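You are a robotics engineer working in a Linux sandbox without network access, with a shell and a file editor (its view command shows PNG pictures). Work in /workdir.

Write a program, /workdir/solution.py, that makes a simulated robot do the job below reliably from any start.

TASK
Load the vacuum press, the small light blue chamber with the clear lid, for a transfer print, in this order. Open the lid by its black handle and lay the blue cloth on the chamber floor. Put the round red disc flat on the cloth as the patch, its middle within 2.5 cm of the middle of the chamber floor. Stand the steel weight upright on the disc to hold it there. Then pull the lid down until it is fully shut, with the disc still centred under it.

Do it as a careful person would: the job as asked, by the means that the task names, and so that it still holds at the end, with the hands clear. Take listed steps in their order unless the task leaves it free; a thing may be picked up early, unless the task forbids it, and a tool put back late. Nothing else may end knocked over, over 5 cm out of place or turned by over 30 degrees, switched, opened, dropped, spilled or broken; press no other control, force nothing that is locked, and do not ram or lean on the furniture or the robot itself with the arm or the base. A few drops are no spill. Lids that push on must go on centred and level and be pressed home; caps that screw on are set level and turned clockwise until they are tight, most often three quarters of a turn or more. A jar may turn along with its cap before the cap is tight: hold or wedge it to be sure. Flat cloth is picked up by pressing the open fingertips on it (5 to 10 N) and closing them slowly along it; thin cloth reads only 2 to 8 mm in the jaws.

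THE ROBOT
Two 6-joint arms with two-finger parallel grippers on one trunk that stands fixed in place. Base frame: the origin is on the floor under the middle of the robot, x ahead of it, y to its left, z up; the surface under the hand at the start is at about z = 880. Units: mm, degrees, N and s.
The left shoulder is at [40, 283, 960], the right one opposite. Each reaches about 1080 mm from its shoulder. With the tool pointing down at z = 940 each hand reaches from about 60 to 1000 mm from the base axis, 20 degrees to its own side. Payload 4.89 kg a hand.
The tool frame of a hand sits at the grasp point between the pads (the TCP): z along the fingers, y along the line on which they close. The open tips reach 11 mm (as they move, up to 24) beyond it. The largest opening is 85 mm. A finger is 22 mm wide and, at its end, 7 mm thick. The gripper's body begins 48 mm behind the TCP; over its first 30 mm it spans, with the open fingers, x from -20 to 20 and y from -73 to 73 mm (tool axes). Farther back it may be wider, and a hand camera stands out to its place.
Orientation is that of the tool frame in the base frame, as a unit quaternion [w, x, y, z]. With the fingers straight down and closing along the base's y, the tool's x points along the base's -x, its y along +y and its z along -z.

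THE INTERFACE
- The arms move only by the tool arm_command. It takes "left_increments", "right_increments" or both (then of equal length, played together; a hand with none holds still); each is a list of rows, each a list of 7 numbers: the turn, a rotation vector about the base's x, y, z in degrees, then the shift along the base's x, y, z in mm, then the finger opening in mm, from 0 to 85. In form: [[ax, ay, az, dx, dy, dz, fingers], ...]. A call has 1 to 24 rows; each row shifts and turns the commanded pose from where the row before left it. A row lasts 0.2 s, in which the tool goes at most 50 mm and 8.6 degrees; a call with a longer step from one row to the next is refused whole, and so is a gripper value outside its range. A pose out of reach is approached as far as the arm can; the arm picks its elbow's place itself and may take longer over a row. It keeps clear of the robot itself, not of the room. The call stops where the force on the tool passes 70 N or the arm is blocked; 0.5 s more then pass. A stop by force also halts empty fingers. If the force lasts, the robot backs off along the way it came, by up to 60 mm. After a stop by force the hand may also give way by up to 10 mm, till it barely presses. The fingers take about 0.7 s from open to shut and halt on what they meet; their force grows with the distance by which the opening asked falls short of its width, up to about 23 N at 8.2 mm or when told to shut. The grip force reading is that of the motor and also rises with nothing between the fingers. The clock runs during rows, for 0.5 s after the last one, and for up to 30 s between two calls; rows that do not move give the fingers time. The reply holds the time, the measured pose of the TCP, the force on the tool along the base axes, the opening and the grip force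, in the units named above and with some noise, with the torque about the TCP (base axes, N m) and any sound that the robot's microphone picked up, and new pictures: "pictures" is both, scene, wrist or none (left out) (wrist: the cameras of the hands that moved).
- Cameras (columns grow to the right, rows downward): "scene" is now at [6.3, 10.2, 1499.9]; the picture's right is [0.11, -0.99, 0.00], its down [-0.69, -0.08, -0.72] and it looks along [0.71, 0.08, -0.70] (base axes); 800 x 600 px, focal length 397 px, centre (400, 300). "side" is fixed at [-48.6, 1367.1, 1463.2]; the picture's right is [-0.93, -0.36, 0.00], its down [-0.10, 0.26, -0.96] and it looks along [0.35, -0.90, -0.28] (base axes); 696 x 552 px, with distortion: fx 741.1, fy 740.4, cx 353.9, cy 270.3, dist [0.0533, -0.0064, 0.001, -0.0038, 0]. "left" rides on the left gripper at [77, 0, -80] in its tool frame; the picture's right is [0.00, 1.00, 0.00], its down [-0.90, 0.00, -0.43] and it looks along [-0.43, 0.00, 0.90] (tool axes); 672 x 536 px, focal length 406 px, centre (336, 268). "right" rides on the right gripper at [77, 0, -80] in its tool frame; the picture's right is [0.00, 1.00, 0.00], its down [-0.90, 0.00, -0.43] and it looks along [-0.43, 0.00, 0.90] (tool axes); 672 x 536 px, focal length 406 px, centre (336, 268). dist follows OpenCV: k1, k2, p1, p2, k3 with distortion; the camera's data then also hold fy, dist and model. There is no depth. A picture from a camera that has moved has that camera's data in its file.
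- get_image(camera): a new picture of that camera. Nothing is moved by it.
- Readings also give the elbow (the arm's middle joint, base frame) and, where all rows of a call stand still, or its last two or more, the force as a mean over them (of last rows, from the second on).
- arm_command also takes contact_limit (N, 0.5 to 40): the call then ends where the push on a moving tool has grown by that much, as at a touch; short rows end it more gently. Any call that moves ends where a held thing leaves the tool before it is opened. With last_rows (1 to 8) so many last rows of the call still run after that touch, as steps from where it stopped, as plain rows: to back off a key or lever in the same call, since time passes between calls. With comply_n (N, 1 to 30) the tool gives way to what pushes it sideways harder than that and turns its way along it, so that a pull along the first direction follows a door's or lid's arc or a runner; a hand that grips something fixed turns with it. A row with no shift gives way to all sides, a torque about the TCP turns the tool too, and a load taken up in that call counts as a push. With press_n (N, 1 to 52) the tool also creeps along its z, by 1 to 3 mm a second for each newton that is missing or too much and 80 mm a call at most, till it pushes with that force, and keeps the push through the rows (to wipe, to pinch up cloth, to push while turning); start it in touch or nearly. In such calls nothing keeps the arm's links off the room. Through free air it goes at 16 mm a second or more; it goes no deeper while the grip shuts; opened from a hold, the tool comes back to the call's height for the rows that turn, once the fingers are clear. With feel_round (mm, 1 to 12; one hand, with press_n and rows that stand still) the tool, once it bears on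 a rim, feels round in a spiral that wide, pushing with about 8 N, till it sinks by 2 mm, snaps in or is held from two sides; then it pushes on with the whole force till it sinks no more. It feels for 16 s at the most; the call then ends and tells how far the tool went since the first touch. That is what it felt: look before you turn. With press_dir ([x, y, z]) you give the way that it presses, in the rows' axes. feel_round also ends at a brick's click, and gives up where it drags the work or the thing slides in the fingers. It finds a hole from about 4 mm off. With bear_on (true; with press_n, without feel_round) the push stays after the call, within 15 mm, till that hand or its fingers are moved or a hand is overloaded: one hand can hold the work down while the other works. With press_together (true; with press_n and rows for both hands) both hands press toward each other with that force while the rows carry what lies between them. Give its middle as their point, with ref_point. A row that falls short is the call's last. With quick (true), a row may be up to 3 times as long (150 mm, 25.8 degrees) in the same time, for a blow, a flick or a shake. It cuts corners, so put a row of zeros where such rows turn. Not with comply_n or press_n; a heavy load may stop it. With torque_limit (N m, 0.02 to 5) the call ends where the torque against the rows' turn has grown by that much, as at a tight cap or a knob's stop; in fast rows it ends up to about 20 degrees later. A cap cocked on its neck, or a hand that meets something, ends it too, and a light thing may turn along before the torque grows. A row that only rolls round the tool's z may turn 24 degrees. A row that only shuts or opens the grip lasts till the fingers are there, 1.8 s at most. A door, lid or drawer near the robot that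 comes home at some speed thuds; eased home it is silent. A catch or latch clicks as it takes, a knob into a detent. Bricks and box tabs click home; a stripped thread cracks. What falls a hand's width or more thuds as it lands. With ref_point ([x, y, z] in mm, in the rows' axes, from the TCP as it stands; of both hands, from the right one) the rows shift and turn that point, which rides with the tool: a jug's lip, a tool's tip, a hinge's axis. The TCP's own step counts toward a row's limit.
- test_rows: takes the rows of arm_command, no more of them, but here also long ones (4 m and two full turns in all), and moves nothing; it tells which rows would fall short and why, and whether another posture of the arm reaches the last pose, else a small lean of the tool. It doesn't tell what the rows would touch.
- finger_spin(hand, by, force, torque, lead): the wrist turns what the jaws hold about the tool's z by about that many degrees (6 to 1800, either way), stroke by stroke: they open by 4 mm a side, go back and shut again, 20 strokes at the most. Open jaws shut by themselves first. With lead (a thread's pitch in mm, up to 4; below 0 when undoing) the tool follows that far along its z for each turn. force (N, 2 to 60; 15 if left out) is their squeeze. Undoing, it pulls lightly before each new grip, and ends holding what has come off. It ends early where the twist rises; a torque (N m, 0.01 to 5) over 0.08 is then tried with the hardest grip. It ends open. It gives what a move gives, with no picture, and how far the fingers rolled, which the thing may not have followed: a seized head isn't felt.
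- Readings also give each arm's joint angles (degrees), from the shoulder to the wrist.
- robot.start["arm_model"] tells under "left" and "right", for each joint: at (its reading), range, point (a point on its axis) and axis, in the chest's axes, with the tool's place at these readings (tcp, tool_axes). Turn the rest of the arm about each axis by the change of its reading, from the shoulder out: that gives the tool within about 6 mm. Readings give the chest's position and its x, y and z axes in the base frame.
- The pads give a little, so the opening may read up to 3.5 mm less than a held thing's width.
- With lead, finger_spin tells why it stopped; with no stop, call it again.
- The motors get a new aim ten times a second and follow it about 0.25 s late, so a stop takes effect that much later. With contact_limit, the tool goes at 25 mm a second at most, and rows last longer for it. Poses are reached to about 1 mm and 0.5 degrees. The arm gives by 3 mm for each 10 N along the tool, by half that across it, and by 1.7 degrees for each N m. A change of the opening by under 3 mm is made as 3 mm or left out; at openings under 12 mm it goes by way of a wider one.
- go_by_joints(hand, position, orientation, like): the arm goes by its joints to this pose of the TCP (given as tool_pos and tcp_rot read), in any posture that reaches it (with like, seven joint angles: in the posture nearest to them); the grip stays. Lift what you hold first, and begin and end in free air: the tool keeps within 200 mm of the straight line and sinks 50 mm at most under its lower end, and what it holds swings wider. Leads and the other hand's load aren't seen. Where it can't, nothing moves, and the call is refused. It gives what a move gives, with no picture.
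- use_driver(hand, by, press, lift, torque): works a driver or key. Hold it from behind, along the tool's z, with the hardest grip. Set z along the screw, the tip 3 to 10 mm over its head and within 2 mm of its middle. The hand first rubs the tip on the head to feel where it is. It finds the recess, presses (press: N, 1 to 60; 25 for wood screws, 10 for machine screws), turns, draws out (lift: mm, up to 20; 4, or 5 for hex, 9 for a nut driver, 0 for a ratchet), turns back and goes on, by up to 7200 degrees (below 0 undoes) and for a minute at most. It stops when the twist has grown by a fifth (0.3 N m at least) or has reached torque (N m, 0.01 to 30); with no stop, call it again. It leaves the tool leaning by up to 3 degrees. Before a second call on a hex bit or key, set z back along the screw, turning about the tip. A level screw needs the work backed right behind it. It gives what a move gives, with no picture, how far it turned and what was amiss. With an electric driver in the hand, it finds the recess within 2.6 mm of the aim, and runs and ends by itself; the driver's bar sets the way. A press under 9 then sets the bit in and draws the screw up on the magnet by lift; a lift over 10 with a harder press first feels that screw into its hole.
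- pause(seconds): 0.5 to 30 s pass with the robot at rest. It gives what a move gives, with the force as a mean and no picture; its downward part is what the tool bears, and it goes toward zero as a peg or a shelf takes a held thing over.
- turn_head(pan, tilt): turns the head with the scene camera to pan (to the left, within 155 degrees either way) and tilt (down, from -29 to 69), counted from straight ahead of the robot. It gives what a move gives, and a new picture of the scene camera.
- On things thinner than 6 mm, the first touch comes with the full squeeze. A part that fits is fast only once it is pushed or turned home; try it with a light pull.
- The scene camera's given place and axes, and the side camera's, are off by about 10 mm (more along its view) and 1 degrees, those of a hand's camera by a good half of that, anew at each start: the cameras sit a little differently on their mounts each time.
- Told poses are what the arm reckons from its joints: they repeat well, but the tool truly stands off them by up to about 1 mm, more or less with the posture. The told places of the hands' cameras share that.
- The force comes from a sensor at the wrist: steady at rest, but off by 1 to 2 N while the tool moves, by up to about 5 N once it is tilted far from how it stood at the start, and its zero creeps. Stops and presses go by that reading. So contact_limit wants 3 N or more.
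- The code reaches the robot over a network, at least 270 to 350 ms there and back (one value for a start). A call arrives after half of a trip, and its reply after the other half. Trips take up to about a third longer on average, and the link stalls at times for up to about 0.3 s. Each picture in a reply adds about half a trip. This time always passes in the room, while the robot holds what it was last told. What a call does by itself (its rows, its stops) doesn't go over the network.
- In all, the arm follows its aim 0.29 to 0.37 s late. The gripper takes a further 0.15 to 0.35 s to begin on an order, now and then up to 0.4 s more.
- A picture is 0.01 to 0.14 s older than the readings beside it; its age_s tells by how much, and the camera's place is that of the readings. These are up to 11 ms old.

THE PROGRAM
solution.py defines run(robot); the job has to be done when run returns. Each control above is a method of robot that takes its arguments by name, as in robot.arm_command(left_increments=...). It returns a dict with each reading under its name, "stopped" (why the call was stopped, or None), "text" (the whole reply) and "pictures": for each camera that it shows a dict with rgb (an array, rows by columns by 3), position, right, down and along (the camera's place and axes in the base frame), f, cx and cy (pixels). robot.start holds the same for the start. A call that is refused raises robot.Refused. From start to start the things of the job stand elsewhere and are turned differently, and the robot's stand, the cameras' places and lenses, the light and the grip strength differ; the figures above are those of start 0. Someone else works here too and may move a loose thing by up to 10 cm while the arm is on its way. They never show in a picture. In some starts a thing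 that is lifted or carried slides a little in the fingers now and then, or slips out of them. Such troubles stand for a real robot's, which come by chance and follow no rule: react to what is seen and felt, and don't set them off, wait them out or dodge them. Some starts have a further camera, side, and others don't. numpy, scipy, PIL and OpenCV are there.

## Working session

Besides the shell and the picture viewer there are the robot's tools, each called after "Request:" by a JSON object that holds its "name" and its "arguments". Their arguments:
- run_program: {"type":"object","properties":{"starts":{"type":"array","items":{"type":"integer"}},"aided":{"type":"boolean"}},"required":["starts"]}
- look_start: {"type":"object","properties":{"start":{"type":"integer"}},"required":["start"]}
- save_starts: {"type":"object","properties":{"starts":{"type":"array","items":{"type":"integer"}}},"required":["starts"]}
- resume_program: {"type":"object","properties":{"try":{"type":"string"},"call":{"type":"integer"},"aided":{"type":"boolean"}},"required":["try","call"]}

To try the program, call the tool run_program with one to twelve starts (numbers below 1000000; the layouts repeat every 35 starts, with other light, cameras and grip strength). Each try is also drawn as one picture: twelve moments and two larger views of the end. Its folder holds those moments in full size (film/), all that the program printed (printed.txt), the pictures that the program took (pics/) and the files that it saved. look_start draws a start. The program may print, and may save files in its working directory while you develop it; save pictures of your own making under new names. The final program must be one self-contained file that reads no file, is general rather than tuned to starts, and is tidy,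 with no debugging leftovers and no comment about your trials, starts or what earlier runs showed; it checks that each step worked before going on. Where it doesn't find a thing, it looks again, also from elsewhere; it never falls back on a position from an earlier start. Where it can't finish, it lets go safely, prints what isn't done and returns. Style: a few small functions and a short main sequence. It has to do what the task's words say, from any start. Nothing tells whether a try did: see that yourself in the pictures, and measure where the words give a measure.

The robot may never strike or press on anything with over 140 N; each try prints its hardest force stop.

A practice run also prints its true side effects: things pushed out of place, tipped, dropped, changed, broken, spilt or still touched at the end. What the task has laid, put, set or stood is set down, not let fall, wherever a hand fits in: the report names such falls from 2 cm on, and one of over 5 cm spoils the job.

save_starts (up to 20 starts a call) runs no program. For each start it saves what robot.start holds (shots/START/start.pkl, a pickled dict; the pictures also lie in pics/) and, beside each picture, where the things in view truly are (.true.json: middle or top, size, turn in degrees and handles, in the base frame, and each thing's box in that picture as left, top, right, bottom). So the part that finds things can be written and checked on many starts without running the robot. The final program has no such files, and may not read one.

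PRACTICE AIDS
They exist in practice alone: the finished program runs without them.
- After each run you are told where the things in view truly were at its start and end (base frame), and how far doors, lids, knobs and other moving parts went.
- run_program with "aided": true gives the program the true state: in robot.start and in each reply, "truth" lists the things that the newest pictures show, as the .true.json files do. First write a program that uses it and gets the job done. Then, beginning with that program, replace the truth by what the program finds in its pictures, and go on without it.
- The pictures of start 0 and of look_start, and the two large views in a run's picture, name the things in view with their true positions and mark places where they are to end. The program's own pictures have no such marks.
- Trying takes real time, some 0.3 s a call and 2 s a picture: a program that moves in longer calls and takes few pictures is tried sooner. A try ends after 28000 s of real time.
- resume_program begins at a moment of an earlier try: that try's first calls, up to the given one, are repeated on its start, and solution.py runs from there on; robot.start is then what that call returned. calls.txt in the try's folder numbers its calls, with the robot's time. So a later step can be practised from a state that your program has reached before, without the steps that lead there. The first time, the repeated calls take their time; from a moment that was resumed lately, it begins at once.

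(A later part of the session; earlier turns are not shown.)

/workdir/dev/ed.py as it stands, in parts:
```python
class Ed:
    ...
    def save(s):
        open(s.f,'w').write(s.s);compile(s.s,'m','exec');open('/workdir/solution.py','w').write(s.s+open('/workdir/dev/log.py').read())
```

Request:
{"name": "run_program", "arguments": {"starts": [134,135,136,137,138,139,140,141,142,143,144,145]}}

```text
start 134: the program ran to its end; ended at 280 s after 101 calls; force stops 0; side effects: none; picture: runs/053_start134/film.png
truly, at the start (base frame, mm): vacuum chamber lid middle [566.0, 157.0, 975.0], turned to -0.0 degrees (shut 0.0, open 100.0); lens cloth middle [337.0, 162.0, 881.0], its own corners [[444.0, 65.0, 884.0], [436.0, 263.0, 881.0], [237.0, 255.0, 881.0], [246.0, 59.0, 882.0]], 100% lying open; vacuum chamber floor top [568.0, 157.0, 900.0], turned -90.0 degrees; metal disc middle [367.0, -277.0, 884.0], turned 103.0 degrees; test weight middle [396.0, 295.0, 908.0], turned -179.0 degrees; vent valve middle [568.0, -30.0, 1072.0], turned to 0.0 degrees (shut 0.0, open 90.0); curing oven door middle [461.0, -370.0, 1032.0], turned to 0.0 degrees (shut 0.0, open 115.0); vacuum pump switch middle [437.0, -30.0, 925.0], turned to 0.0 degrees (shut 0.0, open 90.0)
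truly, at the end (base frame, mm): vacuum chamber lid middle [566.0, 157.0, 975.0], turned to -0.0 degrees (shut 0.0, open 100.0); lens cloth middle [597.0, 151.0, 905.0], its own corners [[492.0, 72.0, 901.0], [514.0, 247.0, 916.0], [648.0, 240.0, 908.0], [624.0, 68.0, 938.0]], 73% lying open; vacuum chamber floor top [568.0, 157.0, 900.0], turned -90.0 degrees; metal disc middle [569.0, 157.0, 904.0], turned 99.0 degrees; test weight middle [570.0, 156.0, 936.0], turned 166.0 degrees; curing oven door middle [461.0, -370.0, 1032.0], turned to 0.0 degrees (shut 0.0, open 115.0); vent valve middle [568.0, -30.0, 1072.0], turned to 0.0 degrees (shut 0.0, open 90.0); torque arm middle [518.0, 599.0, 986.0], turned to -0.0 degrees (shut 0.0, open 25.0); oven temperature dial middle [437.0, -570.0, 1050.0], turned to 0.0 degrees (shut 0.0, open 120.0); vacuum pump switch middle [437.0, -30.0, 925.0], turned to 0.0 degrees (shut 0.0, open 90.0)
truly, parts that move: vacuum chamber lid turns from 0 (shut) to 100 (open) degrees: -0 at the start, -0 to 84.1 on the way, -0 at the end; vent valve turns from 0 (shut) to 90 (open) degrees: 0 at the start, 0 to 0 on the way, 0 at the end; curing oven door turns from 0 (shut) to 115 (open) degrees: 0 at the start, 0 to 0 on the way, 0 at the end; vacuum pump switch turns from 0 (shut) to 90 (open) degrees: 0 at the start, 0 to 0 on the way, 0 at the end; torque arm turns from 0 (shut) to 25 (open) degrees: -0 at the start, -0 to -0 on the way, -0 at the end; oven temperature dial turns from 0 (shut) to 120 (open) degrees: 0 at the start, 0 to 0 on the way, 0 at the end; torque checker zero button slides from 0 (shut) to 4 (open) mm: -0 at the start, -0 to -0 on the way, -0 at the end; torque checker power switch turns from 0 (shut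) to 90 (open) degrees: -0 at the start, -0 to -0 on the way, -0 at the end
The press is loaded and shut.

start 135: the program ran to its end; ended at 325 s after 122 calls; force stops 0; side effects: none; picture: runs/053_start135/film.png
truly, at the start (base frame, mm): vacuum chamber lid middle [616.0, 108.0, 975.0], turned to -0.0 degrees (shut 0.0, open 100.0); lens cloth middle [387.0, 112.0, 881.0], its own corners [[494.0, 16.0, 884.0], [486.0, 213.0, 881.0], [287.0, 205.0, 881.0], [296.0, 9.0, 882.0]], 100% lying open; vacuum chamber floor top [618.0, 108.0, 900.0], turned -90.0 degrees; metal disc middle [442.0, -152.0, 884.0], turned 127.0 degrees; test weight middle [411.0, 330.0, 908.0], turned 112.0 degrees; vent valve middle [618.0, -80.0, 1072.0], turned to 0.0 degrees (shut 0.0, open 90.0); vacuum pump switch middle [487.0, -80.0, 925.0], turned to 0.0 degrees (shut 0.0, open 90.0); curing oven door middle [512.0, -420.0, 1032.0], turned to 0.0 degrees (shut 0.0, open 115.0)
truly, at the end (base frame, mm): vacuum chamber lid middle [616.0, 108.0, 975.0], turned to -0.0 degrees (shut 0.0, open 100.0); lens cloth middle [648.0, 99.0, 905.0], its own corners [[546.0, 23.0, 901.0], [563.0, 197.0, 906.0], [689.0, 186.0, 902.0], [678.0, 19.0, 938.0]], 71% lying open; vacuum chamber floor top [618.0, 108.0, 900.0], turned -90.0 degrees; metal disc middle [617.0, 106.0, 905.0], turned 132.0 degrees; test weight middle [615.0, 107.0, 937.0], turned 113.0 degrees; curing oven door middle [512.0, -420.0, 1032.0], turned to 0.0 degrees (shut 0.0, open 115.0); vent valve middle [618.0, -80.0, 1072.0], turned to 0.0 degrees (shut 0.0, open 90.0); torque arm middle [568.0, 549.0, 986.0], turned to -0.0 degrees (shut 0.0, open 25.0); vacuum pump switch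 middle [487.0, -80.0, 925.0], turned to 0.0 degrees (shut 0.0, open 90.0)
truly, parts that move: vacuum chamber lid turns from 0 (shut) to 100 (open) degrees: -0 at the start, -0 to 84.6 on the way, -0 at the end; vent valve turns from 0 (shut) to 90 (open) degrees: 0 at the start, 0 to 0 on the way, 0 at the end; vacuum pump switch turns from 0 (shut) to 90 (open) degrees: 0 at the start, 0 to 0 on the way, 0 at the end; curing oven door turns from 0 (shut) to 115 (open) degrees: 0 at the start, 0 to 0 on the way, 0 at the end; torque arm turns from 0 (shut) to 25 (open) degrees: -0 at the start, -0 to -0 on the way, -0 at the end; torque checker zero button slides from 0 (shut) to 4 (open) mm: -0 at the start, -0 to -0 on the way, -0 at the end; torque checker power switch turns from 0 (shut) to 90 (open) degrees: -0 at the start, -0 to -0 on the way, -0 at the end
lay_disc: the disc has been moved
The press is loaded and shut.

start 136: the program ran to its end; ended at 344 s after 129 calls; force stops 0; side effects: none; picture: runs/053_start136/film.png
truly, at the start (base frame, mm): vacuum chamber lid middle [566.0, 157.0, 975.0], turned to -0.0 degrees (shut 0.0, open 100.0); lens cloth middle [337.0, 162.0, 881.0], its own corners [[444.0, 65.0, 884.0], [436.0, 263.0, 881.0], [237.0, 255.0, 881.0], [246.0, 59.0, 882.0]], 100% lying open; vacuum chamber floor top [568.0, 157.0, 900.0], turned -90.0 degrees; metal disc middle [286.0, -251.0, 884.0], turned -140.0 degrees; test weight middle [456.0, 569.0, 908.0], turned 75.0 degrees; vent valve middle [568.0, -30.0, 1072.0], turned to 0.0 degrees (shut 0.0, open 90.0); curing oven door middle [461.0, -370.0, 1032.0], turned to 0.0 degrees (shut 0.0, open 115.0); vacuum pump switch middle [437.0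, -30.0, 925.0], turned to 0.0 degrees (shut 0.0, open 90.0)
truly, at the end (base frame, mm): vacuum chamber lid middle [566.0, 157.0, 975.0], turned to -0.0 degrees (shut 0.0, open 100.0); lens cloth middle [594.0, 155.0, 905.0], its own corners [[487.0, 71.0, 901.0], [518.0, 247.0, 926.0], [637.0, 242.0, 906.0], [631.0, 68.0, 942.0]], 73% lying open; vacuum chamber floor top [568.0, 157.0, 900.0], turned -90.0 degrees; metal disc middle [566.0, 157.0, 904.0], turned -136.0 degrees; test weight middle [565.0, 157.0, 936.0], turned 77.0 degrees; curing oven door middle [461.0, -370.0, 1032.0], turned to 0.0 degrees (shut 0.0, open 115.0); vent valve middle [568.0, -30.0, 1072.0], turned to 0.0 degrees (shut 0.0, open 90.0); torque arm middle [518.0, 599.0, 986.0], turned to -0.0 degrees (shut 0.0, open 25.0); oven temperature dial middle [437.0, -570.0, 1050.0], turned to 0.0 degrees (shut 0.0, open 120.0); vacuum pump switch middle [437.0, -30.0, 925.0], turned to 0.0 degrees (shut 0.0, open 90.0)
truly, parts that move: vacuum chamber lid turns from 0 (shut) to 100 (open) degrees: -0 at the start, -0 to 84.9 on the way, -0 at the end; vent valve turns from 0 (shut) to 90 (open) degrees: 0 at the start, 0 to 0 on the way, 0 at the end; curing oven door turns from 0 (shut) to 115 (open) degrees: 0 at the start, 0 to 0 on the way, 0 at the end; vacuum pump switch turns from 0 (shut) to 90 (open) degrees: 0 at the start, 0 to 0 on the way, 0 at the end; torque arm turns from 0 (shut) to 25 (open) degrees: -0 at the start, -0 to -0 on the way, -0 at the end; oven temperature dial turns from 0 (shut) to 120 (open) degrees: 0 at the start, 0 to 0 on the way, 0 at the end; torque checker zero button slides from 0 (shut) to 4 (open) mm: -0 at the start, -0 to -0 on the way,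 -0 at the end; torque checker power switch turns from 0 (shut) to 90 (open) degrees: -0 at the start, -0 to -0 on the way, -0 at the end
stand_weight: the weight has been moved
The press is loaded and shut.

start 137: the program ran to its end; ended at 281 s after 101 calls; force stops 0; side effects: none; picture: runs/053_start137/film.png
truly, at the start (base frame, mm): vacuum chamber lid middle [616.0, 158.0, 975.0], turned to -0.0 degrees (shut 0.0, open 100.0); lens cloth middle [387.0, 162.0, 881.0], its own corners [[494.0, 66.0, 884.0], [486.0, 263.0, 881.0], [287.0, 255.0, 881.0], [296.0, 59.0, 882.0]], 100% lying open; vacuum chamber floor top [618.0, 158.0, 900.0], turned -90.0 degrees; metal disc middle [359.0, -161.0, 884.0], turned 175.0 degrees; test weight middle [383.0, 305.0, 908.0], turned 125.0 degrees; vent valve middle [618.0, -30.0, 1072.0], turned to 0.0 degrees (shut 0.0, open 90.0); vacuum pump switch middle [487.0, -30.0, 925.0], turned to 0.0 degrees (shut 0.0, open 90.0)
truly, at the end (base frame, mm): vacuum chamber lid middle [616.0, 158.0, 975.0], turned to -0.0 degrees (shut 0.0, open 100.0); lens cloth middle [648.0, 158.0, 905.0], its own corners [[541.0, 72.0, 901.0], [570.0, 247.0, 926.0], [689.0, 245.0, 912.0], [681.0, 68.0, 932.0]], 73% lying open; vacuum chamber floor top [618.0, 158.0, 900.0], turned -90.0 degrees; metal disc middle [619.0, 157.0, 904.0], turned 173.0 degrees; test weight middle [618.0, 155.0, 936.0], turned 125.0 degrees; curing oven door middle [512.0, -370.0, 1032.0], turned to 0.0 degrees (shut 0.0, open 115.0); vent valve middle [618.0, -30.0, 1072.0], turned to 0.0 degrees (shut 0.0, open 90.0); oven temperature dial middle [487.0, -570.0, 1050.0], turned to 0.0 degrees (shut 0.0, open 120.0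); torque arm middle [568.0, 599.0, 986.0], turned to -0.0 degrees (shut 0.0, open 25.0); vacuum pump switch middle [487.0, -30.0, 925.0], turned to 0.0 degrees (shut 0.0, open 90.0)
truly, parts that move: vacuum chamber lid turns from 0 (shut) to 100 (open) degrees: -0 at the start, -0 to 83.8 on the way, -0 at the end; vent valve turns from 0 (shut) to 90 (open) degrees: 0 at the start, 0 to 0 on the way, 0 at the end; vacuum pump switch turns from 0 (shut) to 90 (open) degrees: 0 at the start, 0 to 0 on the way, 0 at the end; torque arm turns from 0 (shut) to 25 (open) degrees: -0 at the start, -0 to -0 on the way, -0 at the end; curing oven door turns from 0 (shut) to 115 (open) degrees: 0 at the start, 0 to 0 on the way, 0 at the end; oven temperature dial turns from 0 (shut) to 120 (open) degrees: 0 at the start, 0 to 0 on the way, 0 at the end; torque checker zero button slides from 0 (shut) to 4 (open) mm: -0 at the start, -0 to -0 on the way, -0 at the end; torque checker power switch turns from 0 (shut) to 90 (open) degrees: -0 at the start, -0 to -0 on the way, -0 at the end
The press is loaded and shut.

start 138: the program ran to its end; ended at 287 s after 102 calls; force stops 0; side effects: none; picture: runs/053_start138/film.png
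truly, at the start (base frame, mm): vacuum chamber lid middle [566.0, 157.0, 975.0], turned to -0.0 degrees (shut 0.0, open 100.0); lens cloth middle [337.0, 162.0, 881.0], its own corners [[444.0, 65.0, 884.0], [436.0, 263.0, 881.0], [237.0, 255.0, 881.0], [246.0, 59.0, 882.0]], 100% lying open; vacuum chamber floor top [568.0, 157.0, 900.0], turned -90.0 degrees; metal disc middle [371.0, -285.0, 884.0], turned 59.0 degrees; test weight middle [403.0, 427.0, 908.0], turned -23.0 degrees; vent valve middle [568.0, -30.0, 1072.0], turned to 0.0 degrees (shut 0.0, open 90.0); vacuum pump switch middle [437.0, -30.0, 925.0], turned to 0.0 degrees (shut 0.0, open 90.0); curing oven door middle [461.0, -370.0, 1032.0], turned to 0.0 degrees (shut 0.0, open 115.0); parts bin middle [788.0, 310.0, 1500.0], turned -90.0 degrees
truly, at the end (base frame, mm): vacuum chamber lid middle [566.0, 157.0, 975.0], turned to -0.0 degrees (shut 0.0, open 100.0); lens cloth middle [593.0, 150.0, 905.0], its own corners [[494.0, 69.0, 904.0], [505.0, 247.0, 903.0], [638.0, 244.0, 907.0], [619.0, 68.0, 933.0]], 73% lying open; vacuum chamber floor top [568.0, 157.0, 900.0], turned -90.0 degrees; metal disc middle [569.0, 158.0, 904.0], turned 62.0 degrees; test weight middle [570.0, 159.0, 936.0], turned -22.0 degrees; curing oven door middle [461.0, -370.0, 1032.0], turned to 0.0 degrees (shut 0.0, open 115.0); vent valve middle [568.0, -30.0, 1072.0], turned to 0.0 degrees (shut 0.0, open 90.0); oven temperature dial middle [437.0, -570.0, 1050.0], turned to 0.0 degrees (shut 0.0, open 120.0); torque arm middle [518.0, 599.0, 986.0], turned to -0.0 degrees (shut 0.0, open 25.0); vacuum pump switch middle [437.0, -30.0, 925.0], turned to 0.0 degrees (shut 0.0, open 90.0)
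truly, parts that move: vacuum chamber lid turns from 0 (shut) to 100 (open) degrees: -0 at the start, -0 to 83.1 on the way, -0 at the end; vent valve turns from 0 (shut) to 90 (open) degrees: 0 at the start, 0 to 0 on the way, 0 at the end; vacuum pump switch turns from 0 (shut) to 90 (open) degrees: 0 at the start, 0 to 0 on the way, 0 at the end; curing oven door turns from 0 (shut) to 115 (open) degrees: 0 at the start, 0 to 0 on the way, 0 at the end; torque arm turns from 0 (shut) to 25 (open) degrees: -0 at the start, -0 to -0 on the way, -0 at the end; oven temperature dial turns from 0 (shut) to 120 (open) degrees: 0 at the start, 0 to 0 on the way, 0 at the end; torque checker zero button slides from 0 (shut) to 4 (open) mm: -0 at the start, -0 to -0 on the way, -0 at the end; torque checker power switch turns from 0 (shut) to 90 (open) degrees: -0 at the start, -0 to -0 on the way, -0 at the end
The press is loaded and shut.

start 139: the program ran to its end; ended at 275 s after 100 calls; force stops 0; side effects: none; picture: runs/053_start139/film.png
truly, at the start (base frame, mm): vacuum chamber lid middle [566.0, 158.0, 975.0], turned to -0.0 degrees (shut 0.0, open 100.0); lens cloth middle [337.0, 162.0, 881.0], its own corners [[444.0, 66.0, 884.0], [436.0, 263.0, 881.0], [237.0, 255.0, 881.0], [246.0, 59.0, 882.0]], 100% lying open; vacuum chamber floor top [568.0, 158.0, 900.0], turned -90.0 degrees; metal disc middle [283.0, -84.0, 884.0], turned -6.0 degrees; test weight middle [415.0, 395.0, 908.0], turned -109.0 degrees; vent valve middle [568.0, -30.0, 1072.0], turned to 0.0 degrees (shut 0.0, open 90.0); vacuum pump switch middle [437.0, -30.0, 925.0], turned to 0.0 degrees (shut 0.0, open 90.0); curing oven door middle [462.0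, -370.0, 1032.0], turned to 0.0 degrees (shut 0.0, open 115.0); parts bin middle [788.0, 310.0, 1500.0], turned -90.0 degrees
truly, at the end (base frame, mm): vacuum chamber lid middle [566.0, 158.0, 975.0], turned to -0.0 degrees (shut 0.0, open 100.0); lens cloth middle [597.0, 153.0, 905.0], its own corners [[500.0, 68.0, 904.0], [509.0, 247.0, 912.0], [640.0, 245.0, 907.0], [632.0, 68.0, 931.0]], 72% lying open; vacuum chamber floor top [568.0, 158.0, 900.0], turned -90.0 degrees; metal disc middle [566.0, 159.0, 904.0], turned -8.0 degrees; test weight middle [564.0, 160.0, 936.0], turned -109.0 degrees; curing oven door middle [462.0, -370.0, 1032.0], turned to 0.0 degrees (shut 0.0, open 115.0); vent valve middle [568.0, -30.0, 1072.0], turned to 0.0 degrees (shut 0.0, open 90.0); oven temperature dial middle [437.0, -570.0, 1050.0], turned to 0.0 degrees (shut 0.0, open 120.0); torque arm middle [518.0, 599.0, 986.0], turned to -0.0 degrees (shut 0.0, open 25.0); vacuum pump switch middle [437.0, -30.0, 925.0], turned to 0.0 degrees (shut 0.0, open 90.0)
truly, parts that move: vacuum chamber lid turns from 0 (shut) to 100 (open) degrees: -0 at the start, -0 to 84.6 on the way, -0 at the end; vent valve turns from 0 (shut) to 90 (open) degrees: 0 at the start, 0 to 0 on the way, 0 at the end; vacuum pump switch turns from 0 (shut) to 90 (open) degrees: 0 at the start, 0 to 0 on the way, 0 at the end; curing oven door turns from 0 (shut) to 115 (open) degrees: 0 at the start, 0 to 0 on the way, 0 at the end; torque arm turns from 0 (shut) to 25 (open) degrees: -0 at the start, -0 to -0 on the way, -0 at the end; torque checker zero button slides from 0 (shut) to 4 (open) mm: -0 at the start, -0 to -0 on the way, -0 at the end; torque checker power switch turns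 from 0 (shut) to 90 (open) degrees: -0 at the start, -0 to -0 on the way, -0 at the end; oven temperature dial turns from 0 (shut) to 120 (open) degrees: 0 at the start, 0 to 0 on the way, 0 at the end
The press is loaded and shut.

start 140: the program ran to its end; ended at 321 s after 124 calls; force stops 0; side effects: none; picture: runs/053_start140/film.png
truly, at the start (base frame, mm): vacuum chamber lid middle [566.0, 158.0, 975.0], turned to -0.0 degrees (shut 0.0, open 100.0); lens cloth middle [337.0, 162.0, 881.0], its own corners [[444.0, 66.0, 884.0], [436.0, 263.0, 881.0], [237.0, 255.0, 881.0], [246.0, 59.0, 882.0]], 100% lying open; vacuum chamber floor top [568.0, 158.0, 900.0], turned -90.0 degrees; metal disc middle [280.0, -370.0, 884.0], turned -128.0 degrees; test weight middle [418.0, 548.0, 908.0], turned -151.0 degrees; vent valve middle [568.0, -30.0, 1072.0], turned to 0.0 degrees (shut 0.0, open 90.0); vacuum pump switch middle [437.0, -30.0, 925.0], turned to 0.0 degrees (shut 0.0, open 90.0); curing oven door middle [462.0, -370.0, 1032.0], turned to 0.0 degrees (shut 0.0, open 115.0)
truly, at the end (base frame, mm): vacuum chamber lid middle [566.0, 158.0, 975.0], turned to -0.0 degrees (shut 0.0, open 100.0); lens cloth middle [596.0, 153.0, 905.0], its own corners [[493.0, 70.0, 901.0], [512.0, 247.0, 917.0], [638.0, 244.0, 907.0], [625.0, 68.0, 933.0]], 73% lying open; vacuum chamber floor top [568.0, 158.0, 900.0], turned -90.0 degrees; metal disc middle [570.0, 158.0, 905.0], turned -137.0 degrees; test weight middle [570.0, 158.0, 937.0], turned -155.0 degrees; curing oven door middle [462.0, -370.0, 1032.0], turned to 0.0 degrees (shut 0.0, open 115.0); vent valve middle [568.0, -30.0, 1072.0], turned to 0.0 degrees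 (shut 0.0, open 90.0); oven temperature dial middle [437.0, -570.0, 1050.0], turned to 0.0 degrees (shut 0.0, open 120.0); torque arm middle [518.0, 599.0, 986.0], turned to -0.0 degrees (shut 0.0, open 25.0); vacuum pump switch middle [437.0, -30.0, 925.0], turned to 0.0 degrees (shut 0.0, open 90.0)
truly, parts that move: vacuum chamber lid turns from 0 (shut) to 100 (open) degrees: -0 at the start, -0 to 83.5 on the way, -0 at the end; vent valve turns from 0 (shut) to 90 (open) degrees: 0 at the start, 0 to 0 on the way, 0 at the end; vacuum pump switch turns from 0 (shut) to 90 (open) degrees: 0 at the start, 0 to 0 on the way, 0 at the end; curing oven door turns from 0 (shut) to 115 (open) degrees: 0 at the start, 0 to 0 on the way, 0 at the end; torque arm turns from 0 (shut) to 25 (open) degrees: -0 at the start, -0 to -0 on the way, -0 at the end; oven temperature dial turns from 0 (shut) to 120 (open) degrees: 0 at the start, 0 to 0 on the way, 0 at the end; torque checker zero button slides from 0 (shut) to 4 (open) mm: -0 at the start, -0 to -0 on the way, -0 at the end; torque checker power switch turns from 0 (shut) to 90 (open) degrees: -0 at the start, -0 to -0 on the way, -0 at the end
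lay_disc: the disc has been moved
lay_disc: stopped in row 15 (right hand): the held thing left the tool; the commanded pose is now the measured one
The press is loaded and shut.

start 141: the program ran to its end; ended at 313 s after 117 calls; force stops 0; side effects: none; picture: runs/053_start141/film.png
truly, at the start (base frame, mm): vacuum chamber lid middle [566.0, 208.0, 975.0], turned to -0.0 degrees (shut 0.0, open 100.0); lens cloth middle [337.0, 212.0, 881.0], its own corners [[444.0, 116.0, 884.0], [436.0, 313.0, 881.0], [237.0, 305.0, 881.0], [246.0, 109.0, 882.0]], 100% lying open; vacuum chamber floor top [568.0, 208.0, 900.0], turned -90.0 degrees; metal disc middle [355.0, -112.0, 884.0], turned 165.0 degrees; test weight middle [252.0, 655.0, 908.0], turned 61.0 degrees; vent valve middle [568.0, 20.0, 1072.0], turned to 0.0 degrees (shut 0.0, open 90.0); vacuum pump switch middle [437.0, 20.0, 925.0], turned to 0.0 degrees (shut 0.0, open 90.0); curing oven door middle [462.0, -320.0, 1032.0], turned to 0.0 degrees (shut 0.0, open 115.0)
truly, at the end (base frame, mm): vacuum chamber lid middle [566.0, 208.0, 975.0], turned to -0.0 degrees (shut 0.0, open 100.0); lens cloth middle [600.0, 214.0, 906.0], its own corners [[504.0, 120.0, 901.0], [525.0, 297.0, 928.0], [631.0, 283.0, 902.0], [638.0, 122.0, 905.0]], 71% lying open; vacuum chamber floor top [568.0, 208.0, 900.0], turned -90.0 degrees; metal disc middle [568.0, 208.0, 904.0], turned 168.0 degrees; test weight middle [568.0, 207.0, 936.0], turned 62.0 degrees; curing oven door middle [462.0, -320.0, 1032.0], turned to 0.0 degrees (shut 0.0, open 115.0); vent valve middle [568.0, 20.0, 1072.0], turned to 0.0 degrees (shut 0.0, open 90.0); oven temperature dial middle [437.0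, -520.0, 1050.0], turned to 0.0 degrees (shut 0.0, open 120.0); torque arm middle [518.0, 649.0, 986.0], turned to -0.0 degrees (shut 0.0, open 25.0); vacuum pump switch middle [437.0, 20.0, 925.0], turned to 0.0 degrees (shut 0.0, open 90.0)
truly, parts that move: vacuum chamber lid turns from 0 (shut) to 100 (open) degrees: -0 at the start, -0 to 83.2 on the way, -0 at the end; vent valve turns from 0 (shut) to 90 (open) degrees: 0 at the start, 0 to 0 on the way, 0 at the end; vacuum pump switch turns from 0 (shut) to 90 (open) degrees: 0 at the start, 0 to 0 on the way, 0 at the end; curing oven door turns from 0 (shut) to 115 (open) degrees: 0 at the start, 0 to 0 on the way, 0 at the end; torque arm turns from 0 (shut) to 25 (open) degrees: -0 at the start, -0 to -0 on the way, -0 at the end; oven temperature dial turns from 0 (shut) to 120 (open) degrees: 0 at the start, 0 to 0 on the way, 0 at the end; torque checker zero button slides from 0 (shut) to 4 (open) mm: -0 at the start, -0 to -0 on the way, -0 at the end; torque checker power switch turns from 0 (shut) to 90 (open) degrees: -0 at the start, -0 to -0 on the way, -0 at the end
The press is loaded and shut.

start 142: the program ran to its end; ended at 346 s after 140 calls; force stops 0; side effects: none; picture: runs/053_start142/film.png
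truly, at the start (base frame, mm): vacuum chamber lid middle [566.0, 157.0, 975.0], turned to -0.0 degrees (shut 0.0, open 100.0); lens cloth middle [337.0, 162.0, 881.0], its own corners [[444.0, 65.0, 884.0], [436.0, 263.0, 881.0], [237.0, 255.0, 881.0], [246.0, 59.0, 882.0]], 100% lying open; vacuum chamber floor top [568.0, 157.0, 900.0], turned -90.0 degrees; metal disc middle [359.0, -164.0, 884.0], turned -153.0 degrees; test weight middle [255.0, 368.0, 908.0], turned -174.0 degrees; vent valve middle [568.0, -30.0, 1072.0], turned to 0.0 degrees (shut 0.0, open 90.0); vacuum pump switch middle [437.0, -30.0, 925.0], turned to 0.0 degrees (shut 0.0, open 90.0); curing oven door middle [461.0, -370.0, 1032.0], turned to 0.0 degrees (shut 0.0, open 115.0)
truly, at the end (base frame, mm): vacuum chamber lid middle [566.0, 157.0, 975.0], turned to -0.0 degrees (shut 0.0, open 100.0); lens cloth middle [597.0, 150.0, 905.0], its own corners [[493.0, 71.0, 901.0], [514.0, 247.0, 915.0], [645.0, 238.0, 907.0], [624.0, 69.0, 936.0]], 72% lying open; vacuum chamber floor top [568.0, 157.0, 900.0], turned -90.0 degrees; metal disc middle [568.0, 158.0, 905.0], turned -153.0 degrees; test weight middle [569.0, 158.0, 937.0], turned -174.0 degrees; curing oven door middle [461.0, -370.0, 1032.0], turned to 0.0 degrees (shut 0.0, open 115.0); vent valve middle [568.0, -30.0, 1072.0], turned to 0.0 degrees (shut 0.0, open 90.0); torque arm middle [518.0, 599.0, 986.0], turned to -0.0 degrees (shut 0.0, open 25.0); oven temperature dial middle [437.0, -570.0, 1050.0], turned to 0.0 degrees (shut 0.0, open 120.0); vacuum pump switch middle [437.0, -30.0, 925.0], turned to 0.0 degrees (shut 0.0, open 90.0)
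truly, parts that move: vacuum chamber lid turns from 0 (shut) to 100 (open) degrees: -0 at the start, -0 to 83.6 on the way, -0 at the end; vent valve turns from 0 (shut) to 90 (open) degrees: 0 at the start, 0 to 0 on the way, 0 at the end; vacuum pump switch turns from 0 (shut) to 90 (open) degrees: 0 at the start, 0 to 0 on the way, 0 at the end; curing oven door turns from 0 (shut) to 115 (open) degrees: 0 at the start, 0 to 0 on the way, 0 at the end; torque arm turns from 0 (shut) to 25 (open) degrees: -0 at the start, -0 to -0 on the way, -0 at the end; oven temperature dial turns from 0 (shut) to 120 (open) degrees: 0 at the start, 0 to 0 on the way, 0 at the end; torque checker zero button slides from 0 (shut) to 4 (open) mm: -0 at the start, -0 to -0 on the way, -0 at the end; torque checker power switch turns from 0 (shut) to 90 (open) degrees: -0 at the start, -0 to -0 on the way, -0 at the end
lay_disc: the disc has been moved
The press is loaded and shut.

start 143: the program ran to its end; ended at 316 s after 115 calls; force stops 0; side effects: none; picture: runs/053_start143/film.png
truly, at the start (base frame, mm): vacuum chamber lid middle [616.0, 208.0, 975.0], turned to -0.0 degrees (shut 0.0, open 100.0); lens cloth middle [387.0, 212.0, 881.0], its own corners [[494.0, 116.0, 884.0], [486.0, 313.0, 881.0], [287.0, 305.0, 881.0], [296.0, 109.0, 882.0]], 100% lying open; vacuum chamber floor top [618.0, 208.0, 900.0], turned -90.0 degrees; metal disc middle [313.0, -5.0, 884.0], turned 79.0 degrees; test weight middle [516.0, 369.0, 908.0], turned 126.0 degrees; vent valve middle [618.0, 20.0, 1072.0], turned to 0.0 degrees (shut 0.0, open 90.0); vacuum pump switch middle [487.0, 20.0, 925.0], turned to 0.0 degrees (shut 0.0, open 90.0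); curing oven door middle [512.0, -320.0, 1032.0], turned to 0.0 degrees (shut 0.0, open 115.0)
truly, at the end (base frame, mm): vacuum chamber lid middle [616.0, 208.0, 975.0], turned to -0.0 degrees (shut 0.0, open 100.0); lens cloth middle [646.0, 199.0, 905.0], its own corners [[544.0, 118.0, 910.0], [558.0, 297.0, 902.0], [693.0, 292.0, 903.0], [675.0, 119.0, 936.0]], 73% lying open; vacuum chamber floor top [618.0, 208.0, 900.0], turned -90.0 degrees; metal disc middle [615.0, 205.0, 904.0], turned 80.0 degrees; test weight middle [616.0, 205.0, 936.0], turned 125.0 degrees; curing oven door middle [512.0, -320.0, 1032.0], turned to 0.0 degrees (shut 0.0, open 115.0); vent valve middle [618.0, 20.0, 1072.0], turned to 0.0 degrees (shut 0.0, open 90.0); oven temperature dial middle [487.0, -520.0, 1050.0], turned to 0.0 degrees (shut 0.0, open 120.0); torque arm middle [568.0, 649.0, 986.0], turned to -0.0 degrees (shut 0.0, open 25.0); vacuum pump switch middle [487.0, 20.0, 925.0], turned to 0.0 degrees (shut 0.0, open 90.0)
truly, parts that move: vacuum chamber lid turns from 0 (shut) to 100 (open) degrees: -0 at the start, -0 to 83.7 on the way, -0 at the end; vent valve turns from 0 (shut) to 90 (open) degrees: 0 at the start, 0 to 0 on the way, 0 at the end; vacuum pump switch turns from 0 (shut) to 90 (open) degrees: 0 at the start, 0 to 0 on the way, 0 at the end; curing oven door turns from 0 (shut) to 115 (open) degrees: 0 at the start, 0 to 0 on the way, 0 at the end; torque arm turns from 0 (shut) to 25 (open) degrees: -0 at the start, -0 to -0 on the way, -0 at the end; oven temperature dial turns from 0 (shut) to 120 (open) degrees: 0 at the start, 0 to 0 on the way, 0 at the end; torque checker zero button slides from 0 (shut) to 4 (open) mm: -0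 at the start, -0 to -0 on the way, -0 at the end; torque checker power switch turns from 0 (shut) to 90 (open) degrees: -0 at the start, -0 to -0 on the way, -0 at the end
The press is loaded and shut.

start 144: the program ran to its end; ended at 349 s after 128 calls; force stops 0; side effects: none; picture: runs/053_start144/film.png
truly, at the start (base frame, mm): vacuum chamber lid middle [666.0, 157.0, 975.0], turned to -0.0 degrees (shut 0.0, open 100.0); lens cloth middle [437.0, 162.0, 881.0], its own corners [[544.0, 65.0, 884.0], [536.0, 263.0, 881.0], [337.0, 255.0, 881.0], [346.0, 59.0, 882.0]], 100% lying open; vacuum chamber floor top [668.0, 157.0, 900.0], turned -90.0 degrees; metal disc middle [563.0, -135.0, 884.0], turned 11.0 degrees; test weight middle [558.0, 577.0, 908.0], turned 80.0 degrees; vent valve middle [668.0, -30.0, 1072.0], turned to 0.0 degrees (shut 0.0, open 90.0); vacuum pump switch middle [537.0, -30.0, 925.0], turned to 0.0 degrees (shut 0.0, open 90.0); curing oven door middle [561.0, -370.0, 1032.0], turned to 0.0 degrees (shut 0.0, open 115.0)
truly, at the end (base frame, mm): vacuum chamber lid middle [666.0, 157.0, 975.0], turned to -0.0 degrees (shut 0.0, open 100.0); lens cloth middle [696.0, 148.0, 906.0], its own corners [[594.0, 72.0, 901.0], [615.0, 247.0, 911.0], [735.0, 239.0, 903.0], [723.0, 68.0, 949.0]], 70% lying open; vacuum chamber floor top [668.0, 157.0, 900.0], turned -90.0 degrees; metal disc middle [668.0, 158.0, 905.0], turned 9.0 degrees; test weight middle [669.0, 158.0, 937.0], turned 80.0 degrees; curing oven door middle [561.0, -370.0, 1032.0], turned to 0.0 degrees (shut 0.0, open 115.0); vent valve middle [668.0, -30.0, 1072.0], turned to 0.0 degrees (shut 0.0, open 90.0); torque arm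 middle [618.0, 599.0, 986.0], turned to -0.0 degrees (shut 0.0, open 25.0); oven temperature dial middle [537.0, -570.0, 1050.0], turned to 0.0 degrees (shut 0.0, open 120.0); vacuum pump switch middle [537.0, -30.0, 925.0], turned to 0.0 degrees (shut 0.0, open 90.0)
truly, parts that move: vacuum chamber lid turns from 0 (shut) to 100 (open) degrees: -0 at the start, -0 to 83.6 on the way, -0 at the end; vent valve turns from 0 (shut) to 90 (open) degrees: 0 at the start, 0 to 0 on the way, 0 at the end; vacuum pump switch turns from 0 (shut) to 90 (open) degrees: 0 at the start, 0 to 0 on the way, 0 at the end; curing oven door turns from 0 (shut) to 115 (open) degrees: 0 at the start, 0 to 0 on the way, 0 at the end; torque arm turns from 0 (shut) to 25 (open) degrees: -0 at the start, -0 to -0 on the way, -0 at the end; torque checker zero button slides from 0 (shut) to 4 (open) mm: -0 at the start, -0 to -0 on the way, -0 at the end; torque checker power switch turns from 0 (shut) to 90 (open) degrees: -0 at the start, -0 to -0 on the way, -0 at the end; curing oven power switch turns from 0 (shut) to 90 (open) degrees: 0 at the start, 0 to 0 on the way, 0 at the end
The press is loaded and shut.

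start 145: the program ran to its end; ended at 300 s after 115 calls; force stops 0; side effects: none; picture: runs/053_start145/film.png
truly, at the start (base frame, mm): vacuum chamber lid middle [566.0, 157.0, 975.0], turned to -0.0 degrees (shut 0.0, open 100.0); lens cloth middle [337.0, 162.0, 881.0], its own corners [[444.0, 65.0, 884.0], [436.0, 263.0, 881.0], [237.0, 255.0, 881.0], [246.0, 59.0, 882.0]], 100% lying open; vacuum chamber floor top [568.0, 157.0, 900.0], turned -90.0 degrees; metal disc middle [406.0, -220.0, 884.0], turned 69.0 degrees; test weight middle [362.0, 494.0, 908.0], turned -139.0 degrees; vent valve middle [568.0, -30.0, 1072.0], turned to 0.0 degrees (shut 0.0, open 90.0); curing oven door middle [461.0, -370.0, 1032.0], turned to 0.0 degrees (shut 0.0, open 115.0); vacuum pump switch middle [437.0, -30.0, 925.0], turned to 0.0 degrees (shut 0.0, open 90.0)
truly, at the end (base frame, mm): vacuum chamber lid middle [566.0, 157.0, 975.0], turned to -0.0 degrees (shut 0.0, open 100.0); lens cloth middle [597.0, 150.0, 905.0], its own corners [[496.0, 72.0, 901.0], [510.0, 247.0, 908.0], [645.0, 242.0, 904.0], [624.0, 68.0, 936.0]], 73% lying open; vacuum chamber floor top [568.0, 157.0, 900.0], turned -90.0 degrees; metal disc middle [569.0, 159.0, 904.0], turned 65.0 degrees; test weight middle [568.0, 158.0, 936.0], turned -135.0 degrees; curing oven door middle [461.0, -370.0, 1032.0], turned to 0.0 degrees (shut 0.0, open 115.0); vent valve middle [568.0, -30.0, 1072.0], turned to 0.0 degrees (shut 0.0, open 90.0); torque arm middle [518.0, 599.0, 986.0], turned to -0.0 degrees (shut 0.0, open 25.0); oven temperature dial middle [437.0, -570.0, 1050.0], turned to 0.0 degrees (shut 0.0, open 120.0); vacuum pump switch middle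 [437.0, -30.0, 925.0], turned to 0.0 degrees (shut 0.0, open 90.0)
truly, parts that move: vacuum chamber lid turns from 0 (shut) to 100 (open) degrees: -0 at the start, -0 to 84.5 on the way, -0 at the end; vent valve turns from 0 (shut) to 90 (open) degrees: 0 at the start, 0 to 0 on the way, 0 at the end; curing oven door turns from 0 (shut) to 115 (open) degrees: 0 at the start, 0 to 0 on the way, 0 at the end; vacuum pump switch turns from 0 (shut) to 90 (open) degrees: 0 at the start, 0 to 0 on the way, 0 at the end; torque arm turns from 0 (shut) to 25 (open) degrees: -0 at the start, -0 to -0 on the way, -0 at the end; oven temperature dial turns from 0 (shut) to 120 (open) degrees: 0 at the start, 0 to 0 on the way, 0 at the end; torque checker zero button slides from 0 (shut) to 4 (open) mm: -0 at the start, -0 to -0 on the way, -0 at the end; torque checker power switch turns from 0 (shut) to 90 (open) degrees: -0 at the start, -0 to -0 on the way, -0 at the end
The press is loaded and shut.
```

```bash
cd /workdir; cmp solution.py runs/053_start140/solution.py && echo "solution.py is the file that ran"; grep -nE "open\(|pickle|truth|import " solution.py; grep -n "print(" solution.py; cat runs/053_start140/printed.txt; python3 - <<'E'
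from PIL import Image
import glob
o = Image.new('RGB', (4 * 420, 3 * 335))
for i, d in enumerate(sorted(glob.glob('runs/053_start*'))):
    o.paste(Image.open(sorted(glob.glob(d + '/pics/*_left.png'))[-1]).convert('RGB').resize((420, 335)), (i % 4 * 420, i // 4 * 335))
o.save('dev/ends053.png')
E
```

```text
solution.py is the file that ran
6:from collections import namedtuple
7:from itertools import product
8:from typing import NamedTuple
10:import cv2
11:import numpy as np
12:from scipy import ndimage, optimize, signal
13:from scipy.spatial.transform import Rotation
767:        print(f'{step.__name__}: {trouble}')
786:    print('Not done: ' + ', '.join(step.__name__ for step in steps) if steps else 'The press is loaded and shut.')
lay_disc: the disc has been moved
lay_disc: stopped in row 15 (right hand): the held thing left the tool; the commanded pose is now the measured one
The press is loaded and shut.
```

View /workdir/runs/053_start140/film.png

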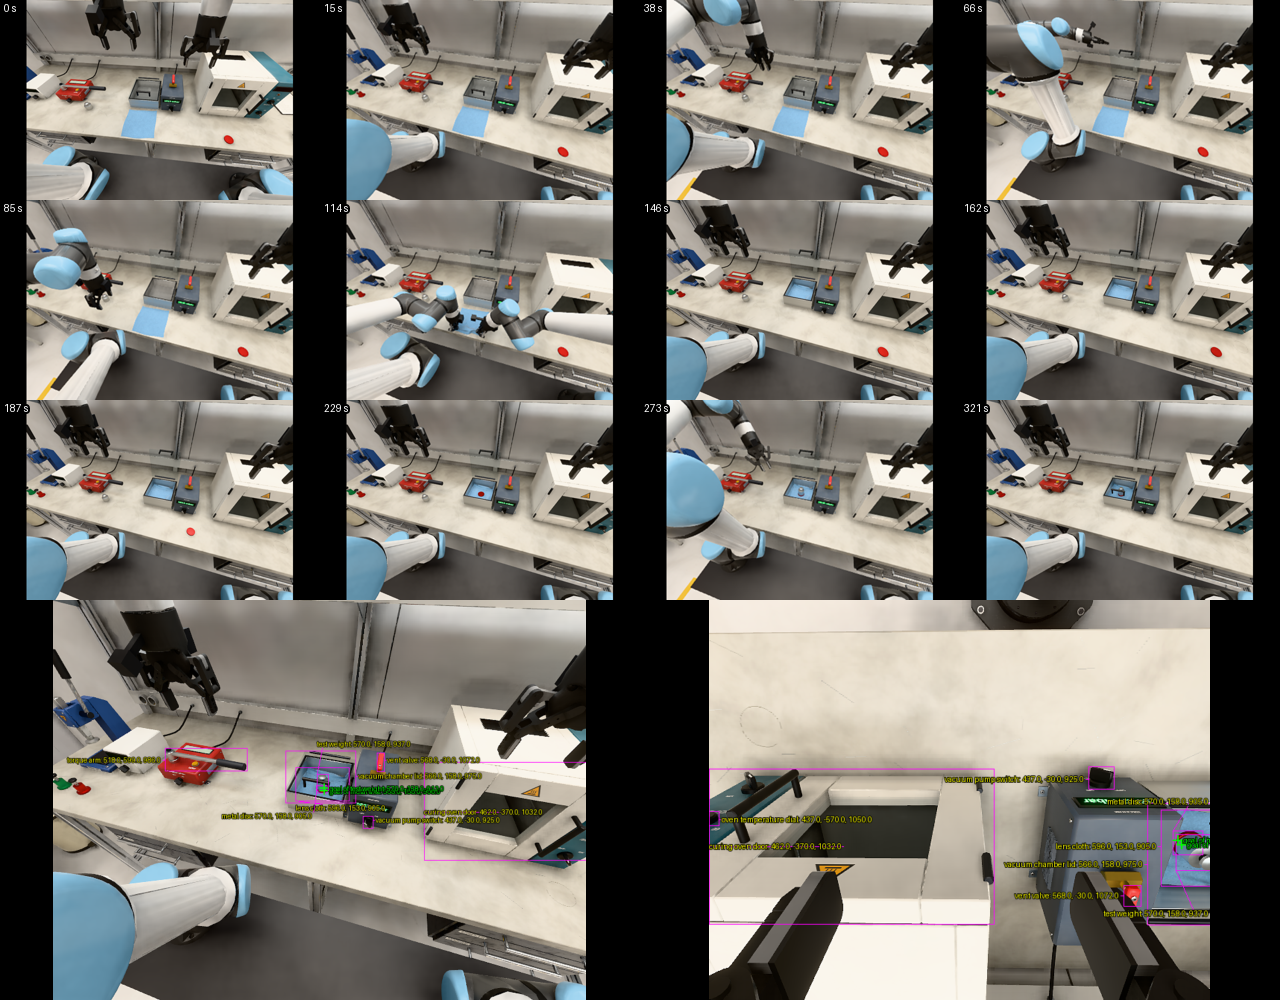

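View /workdir/dev/ends053.png

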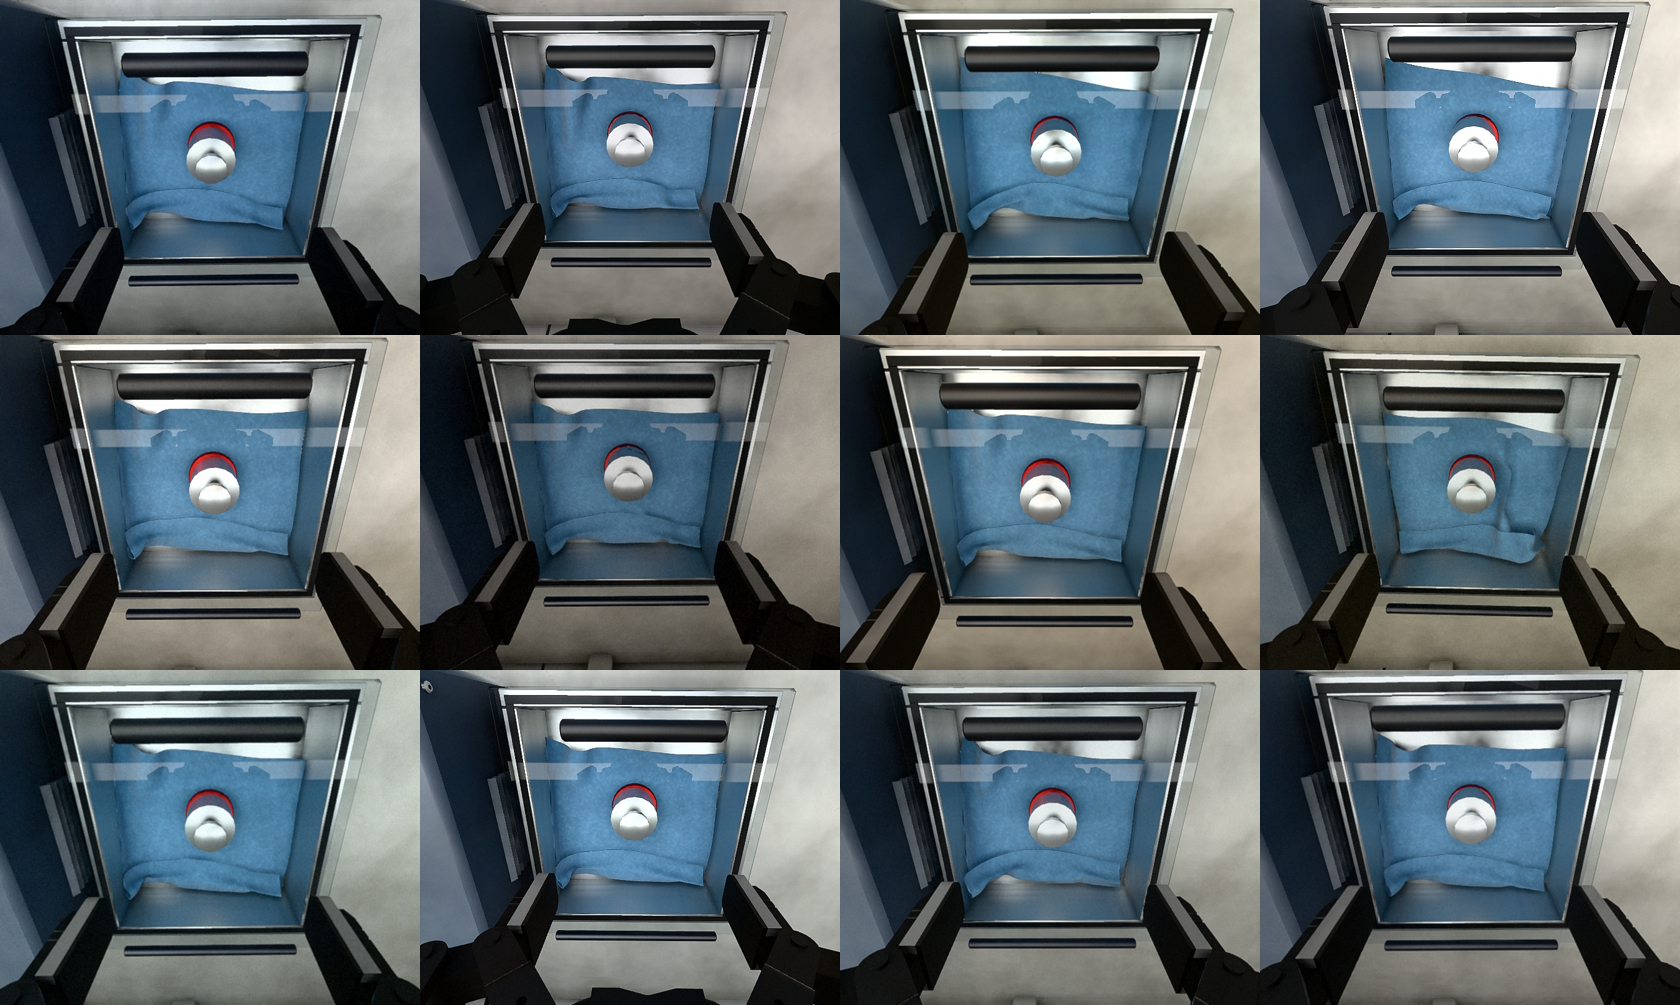

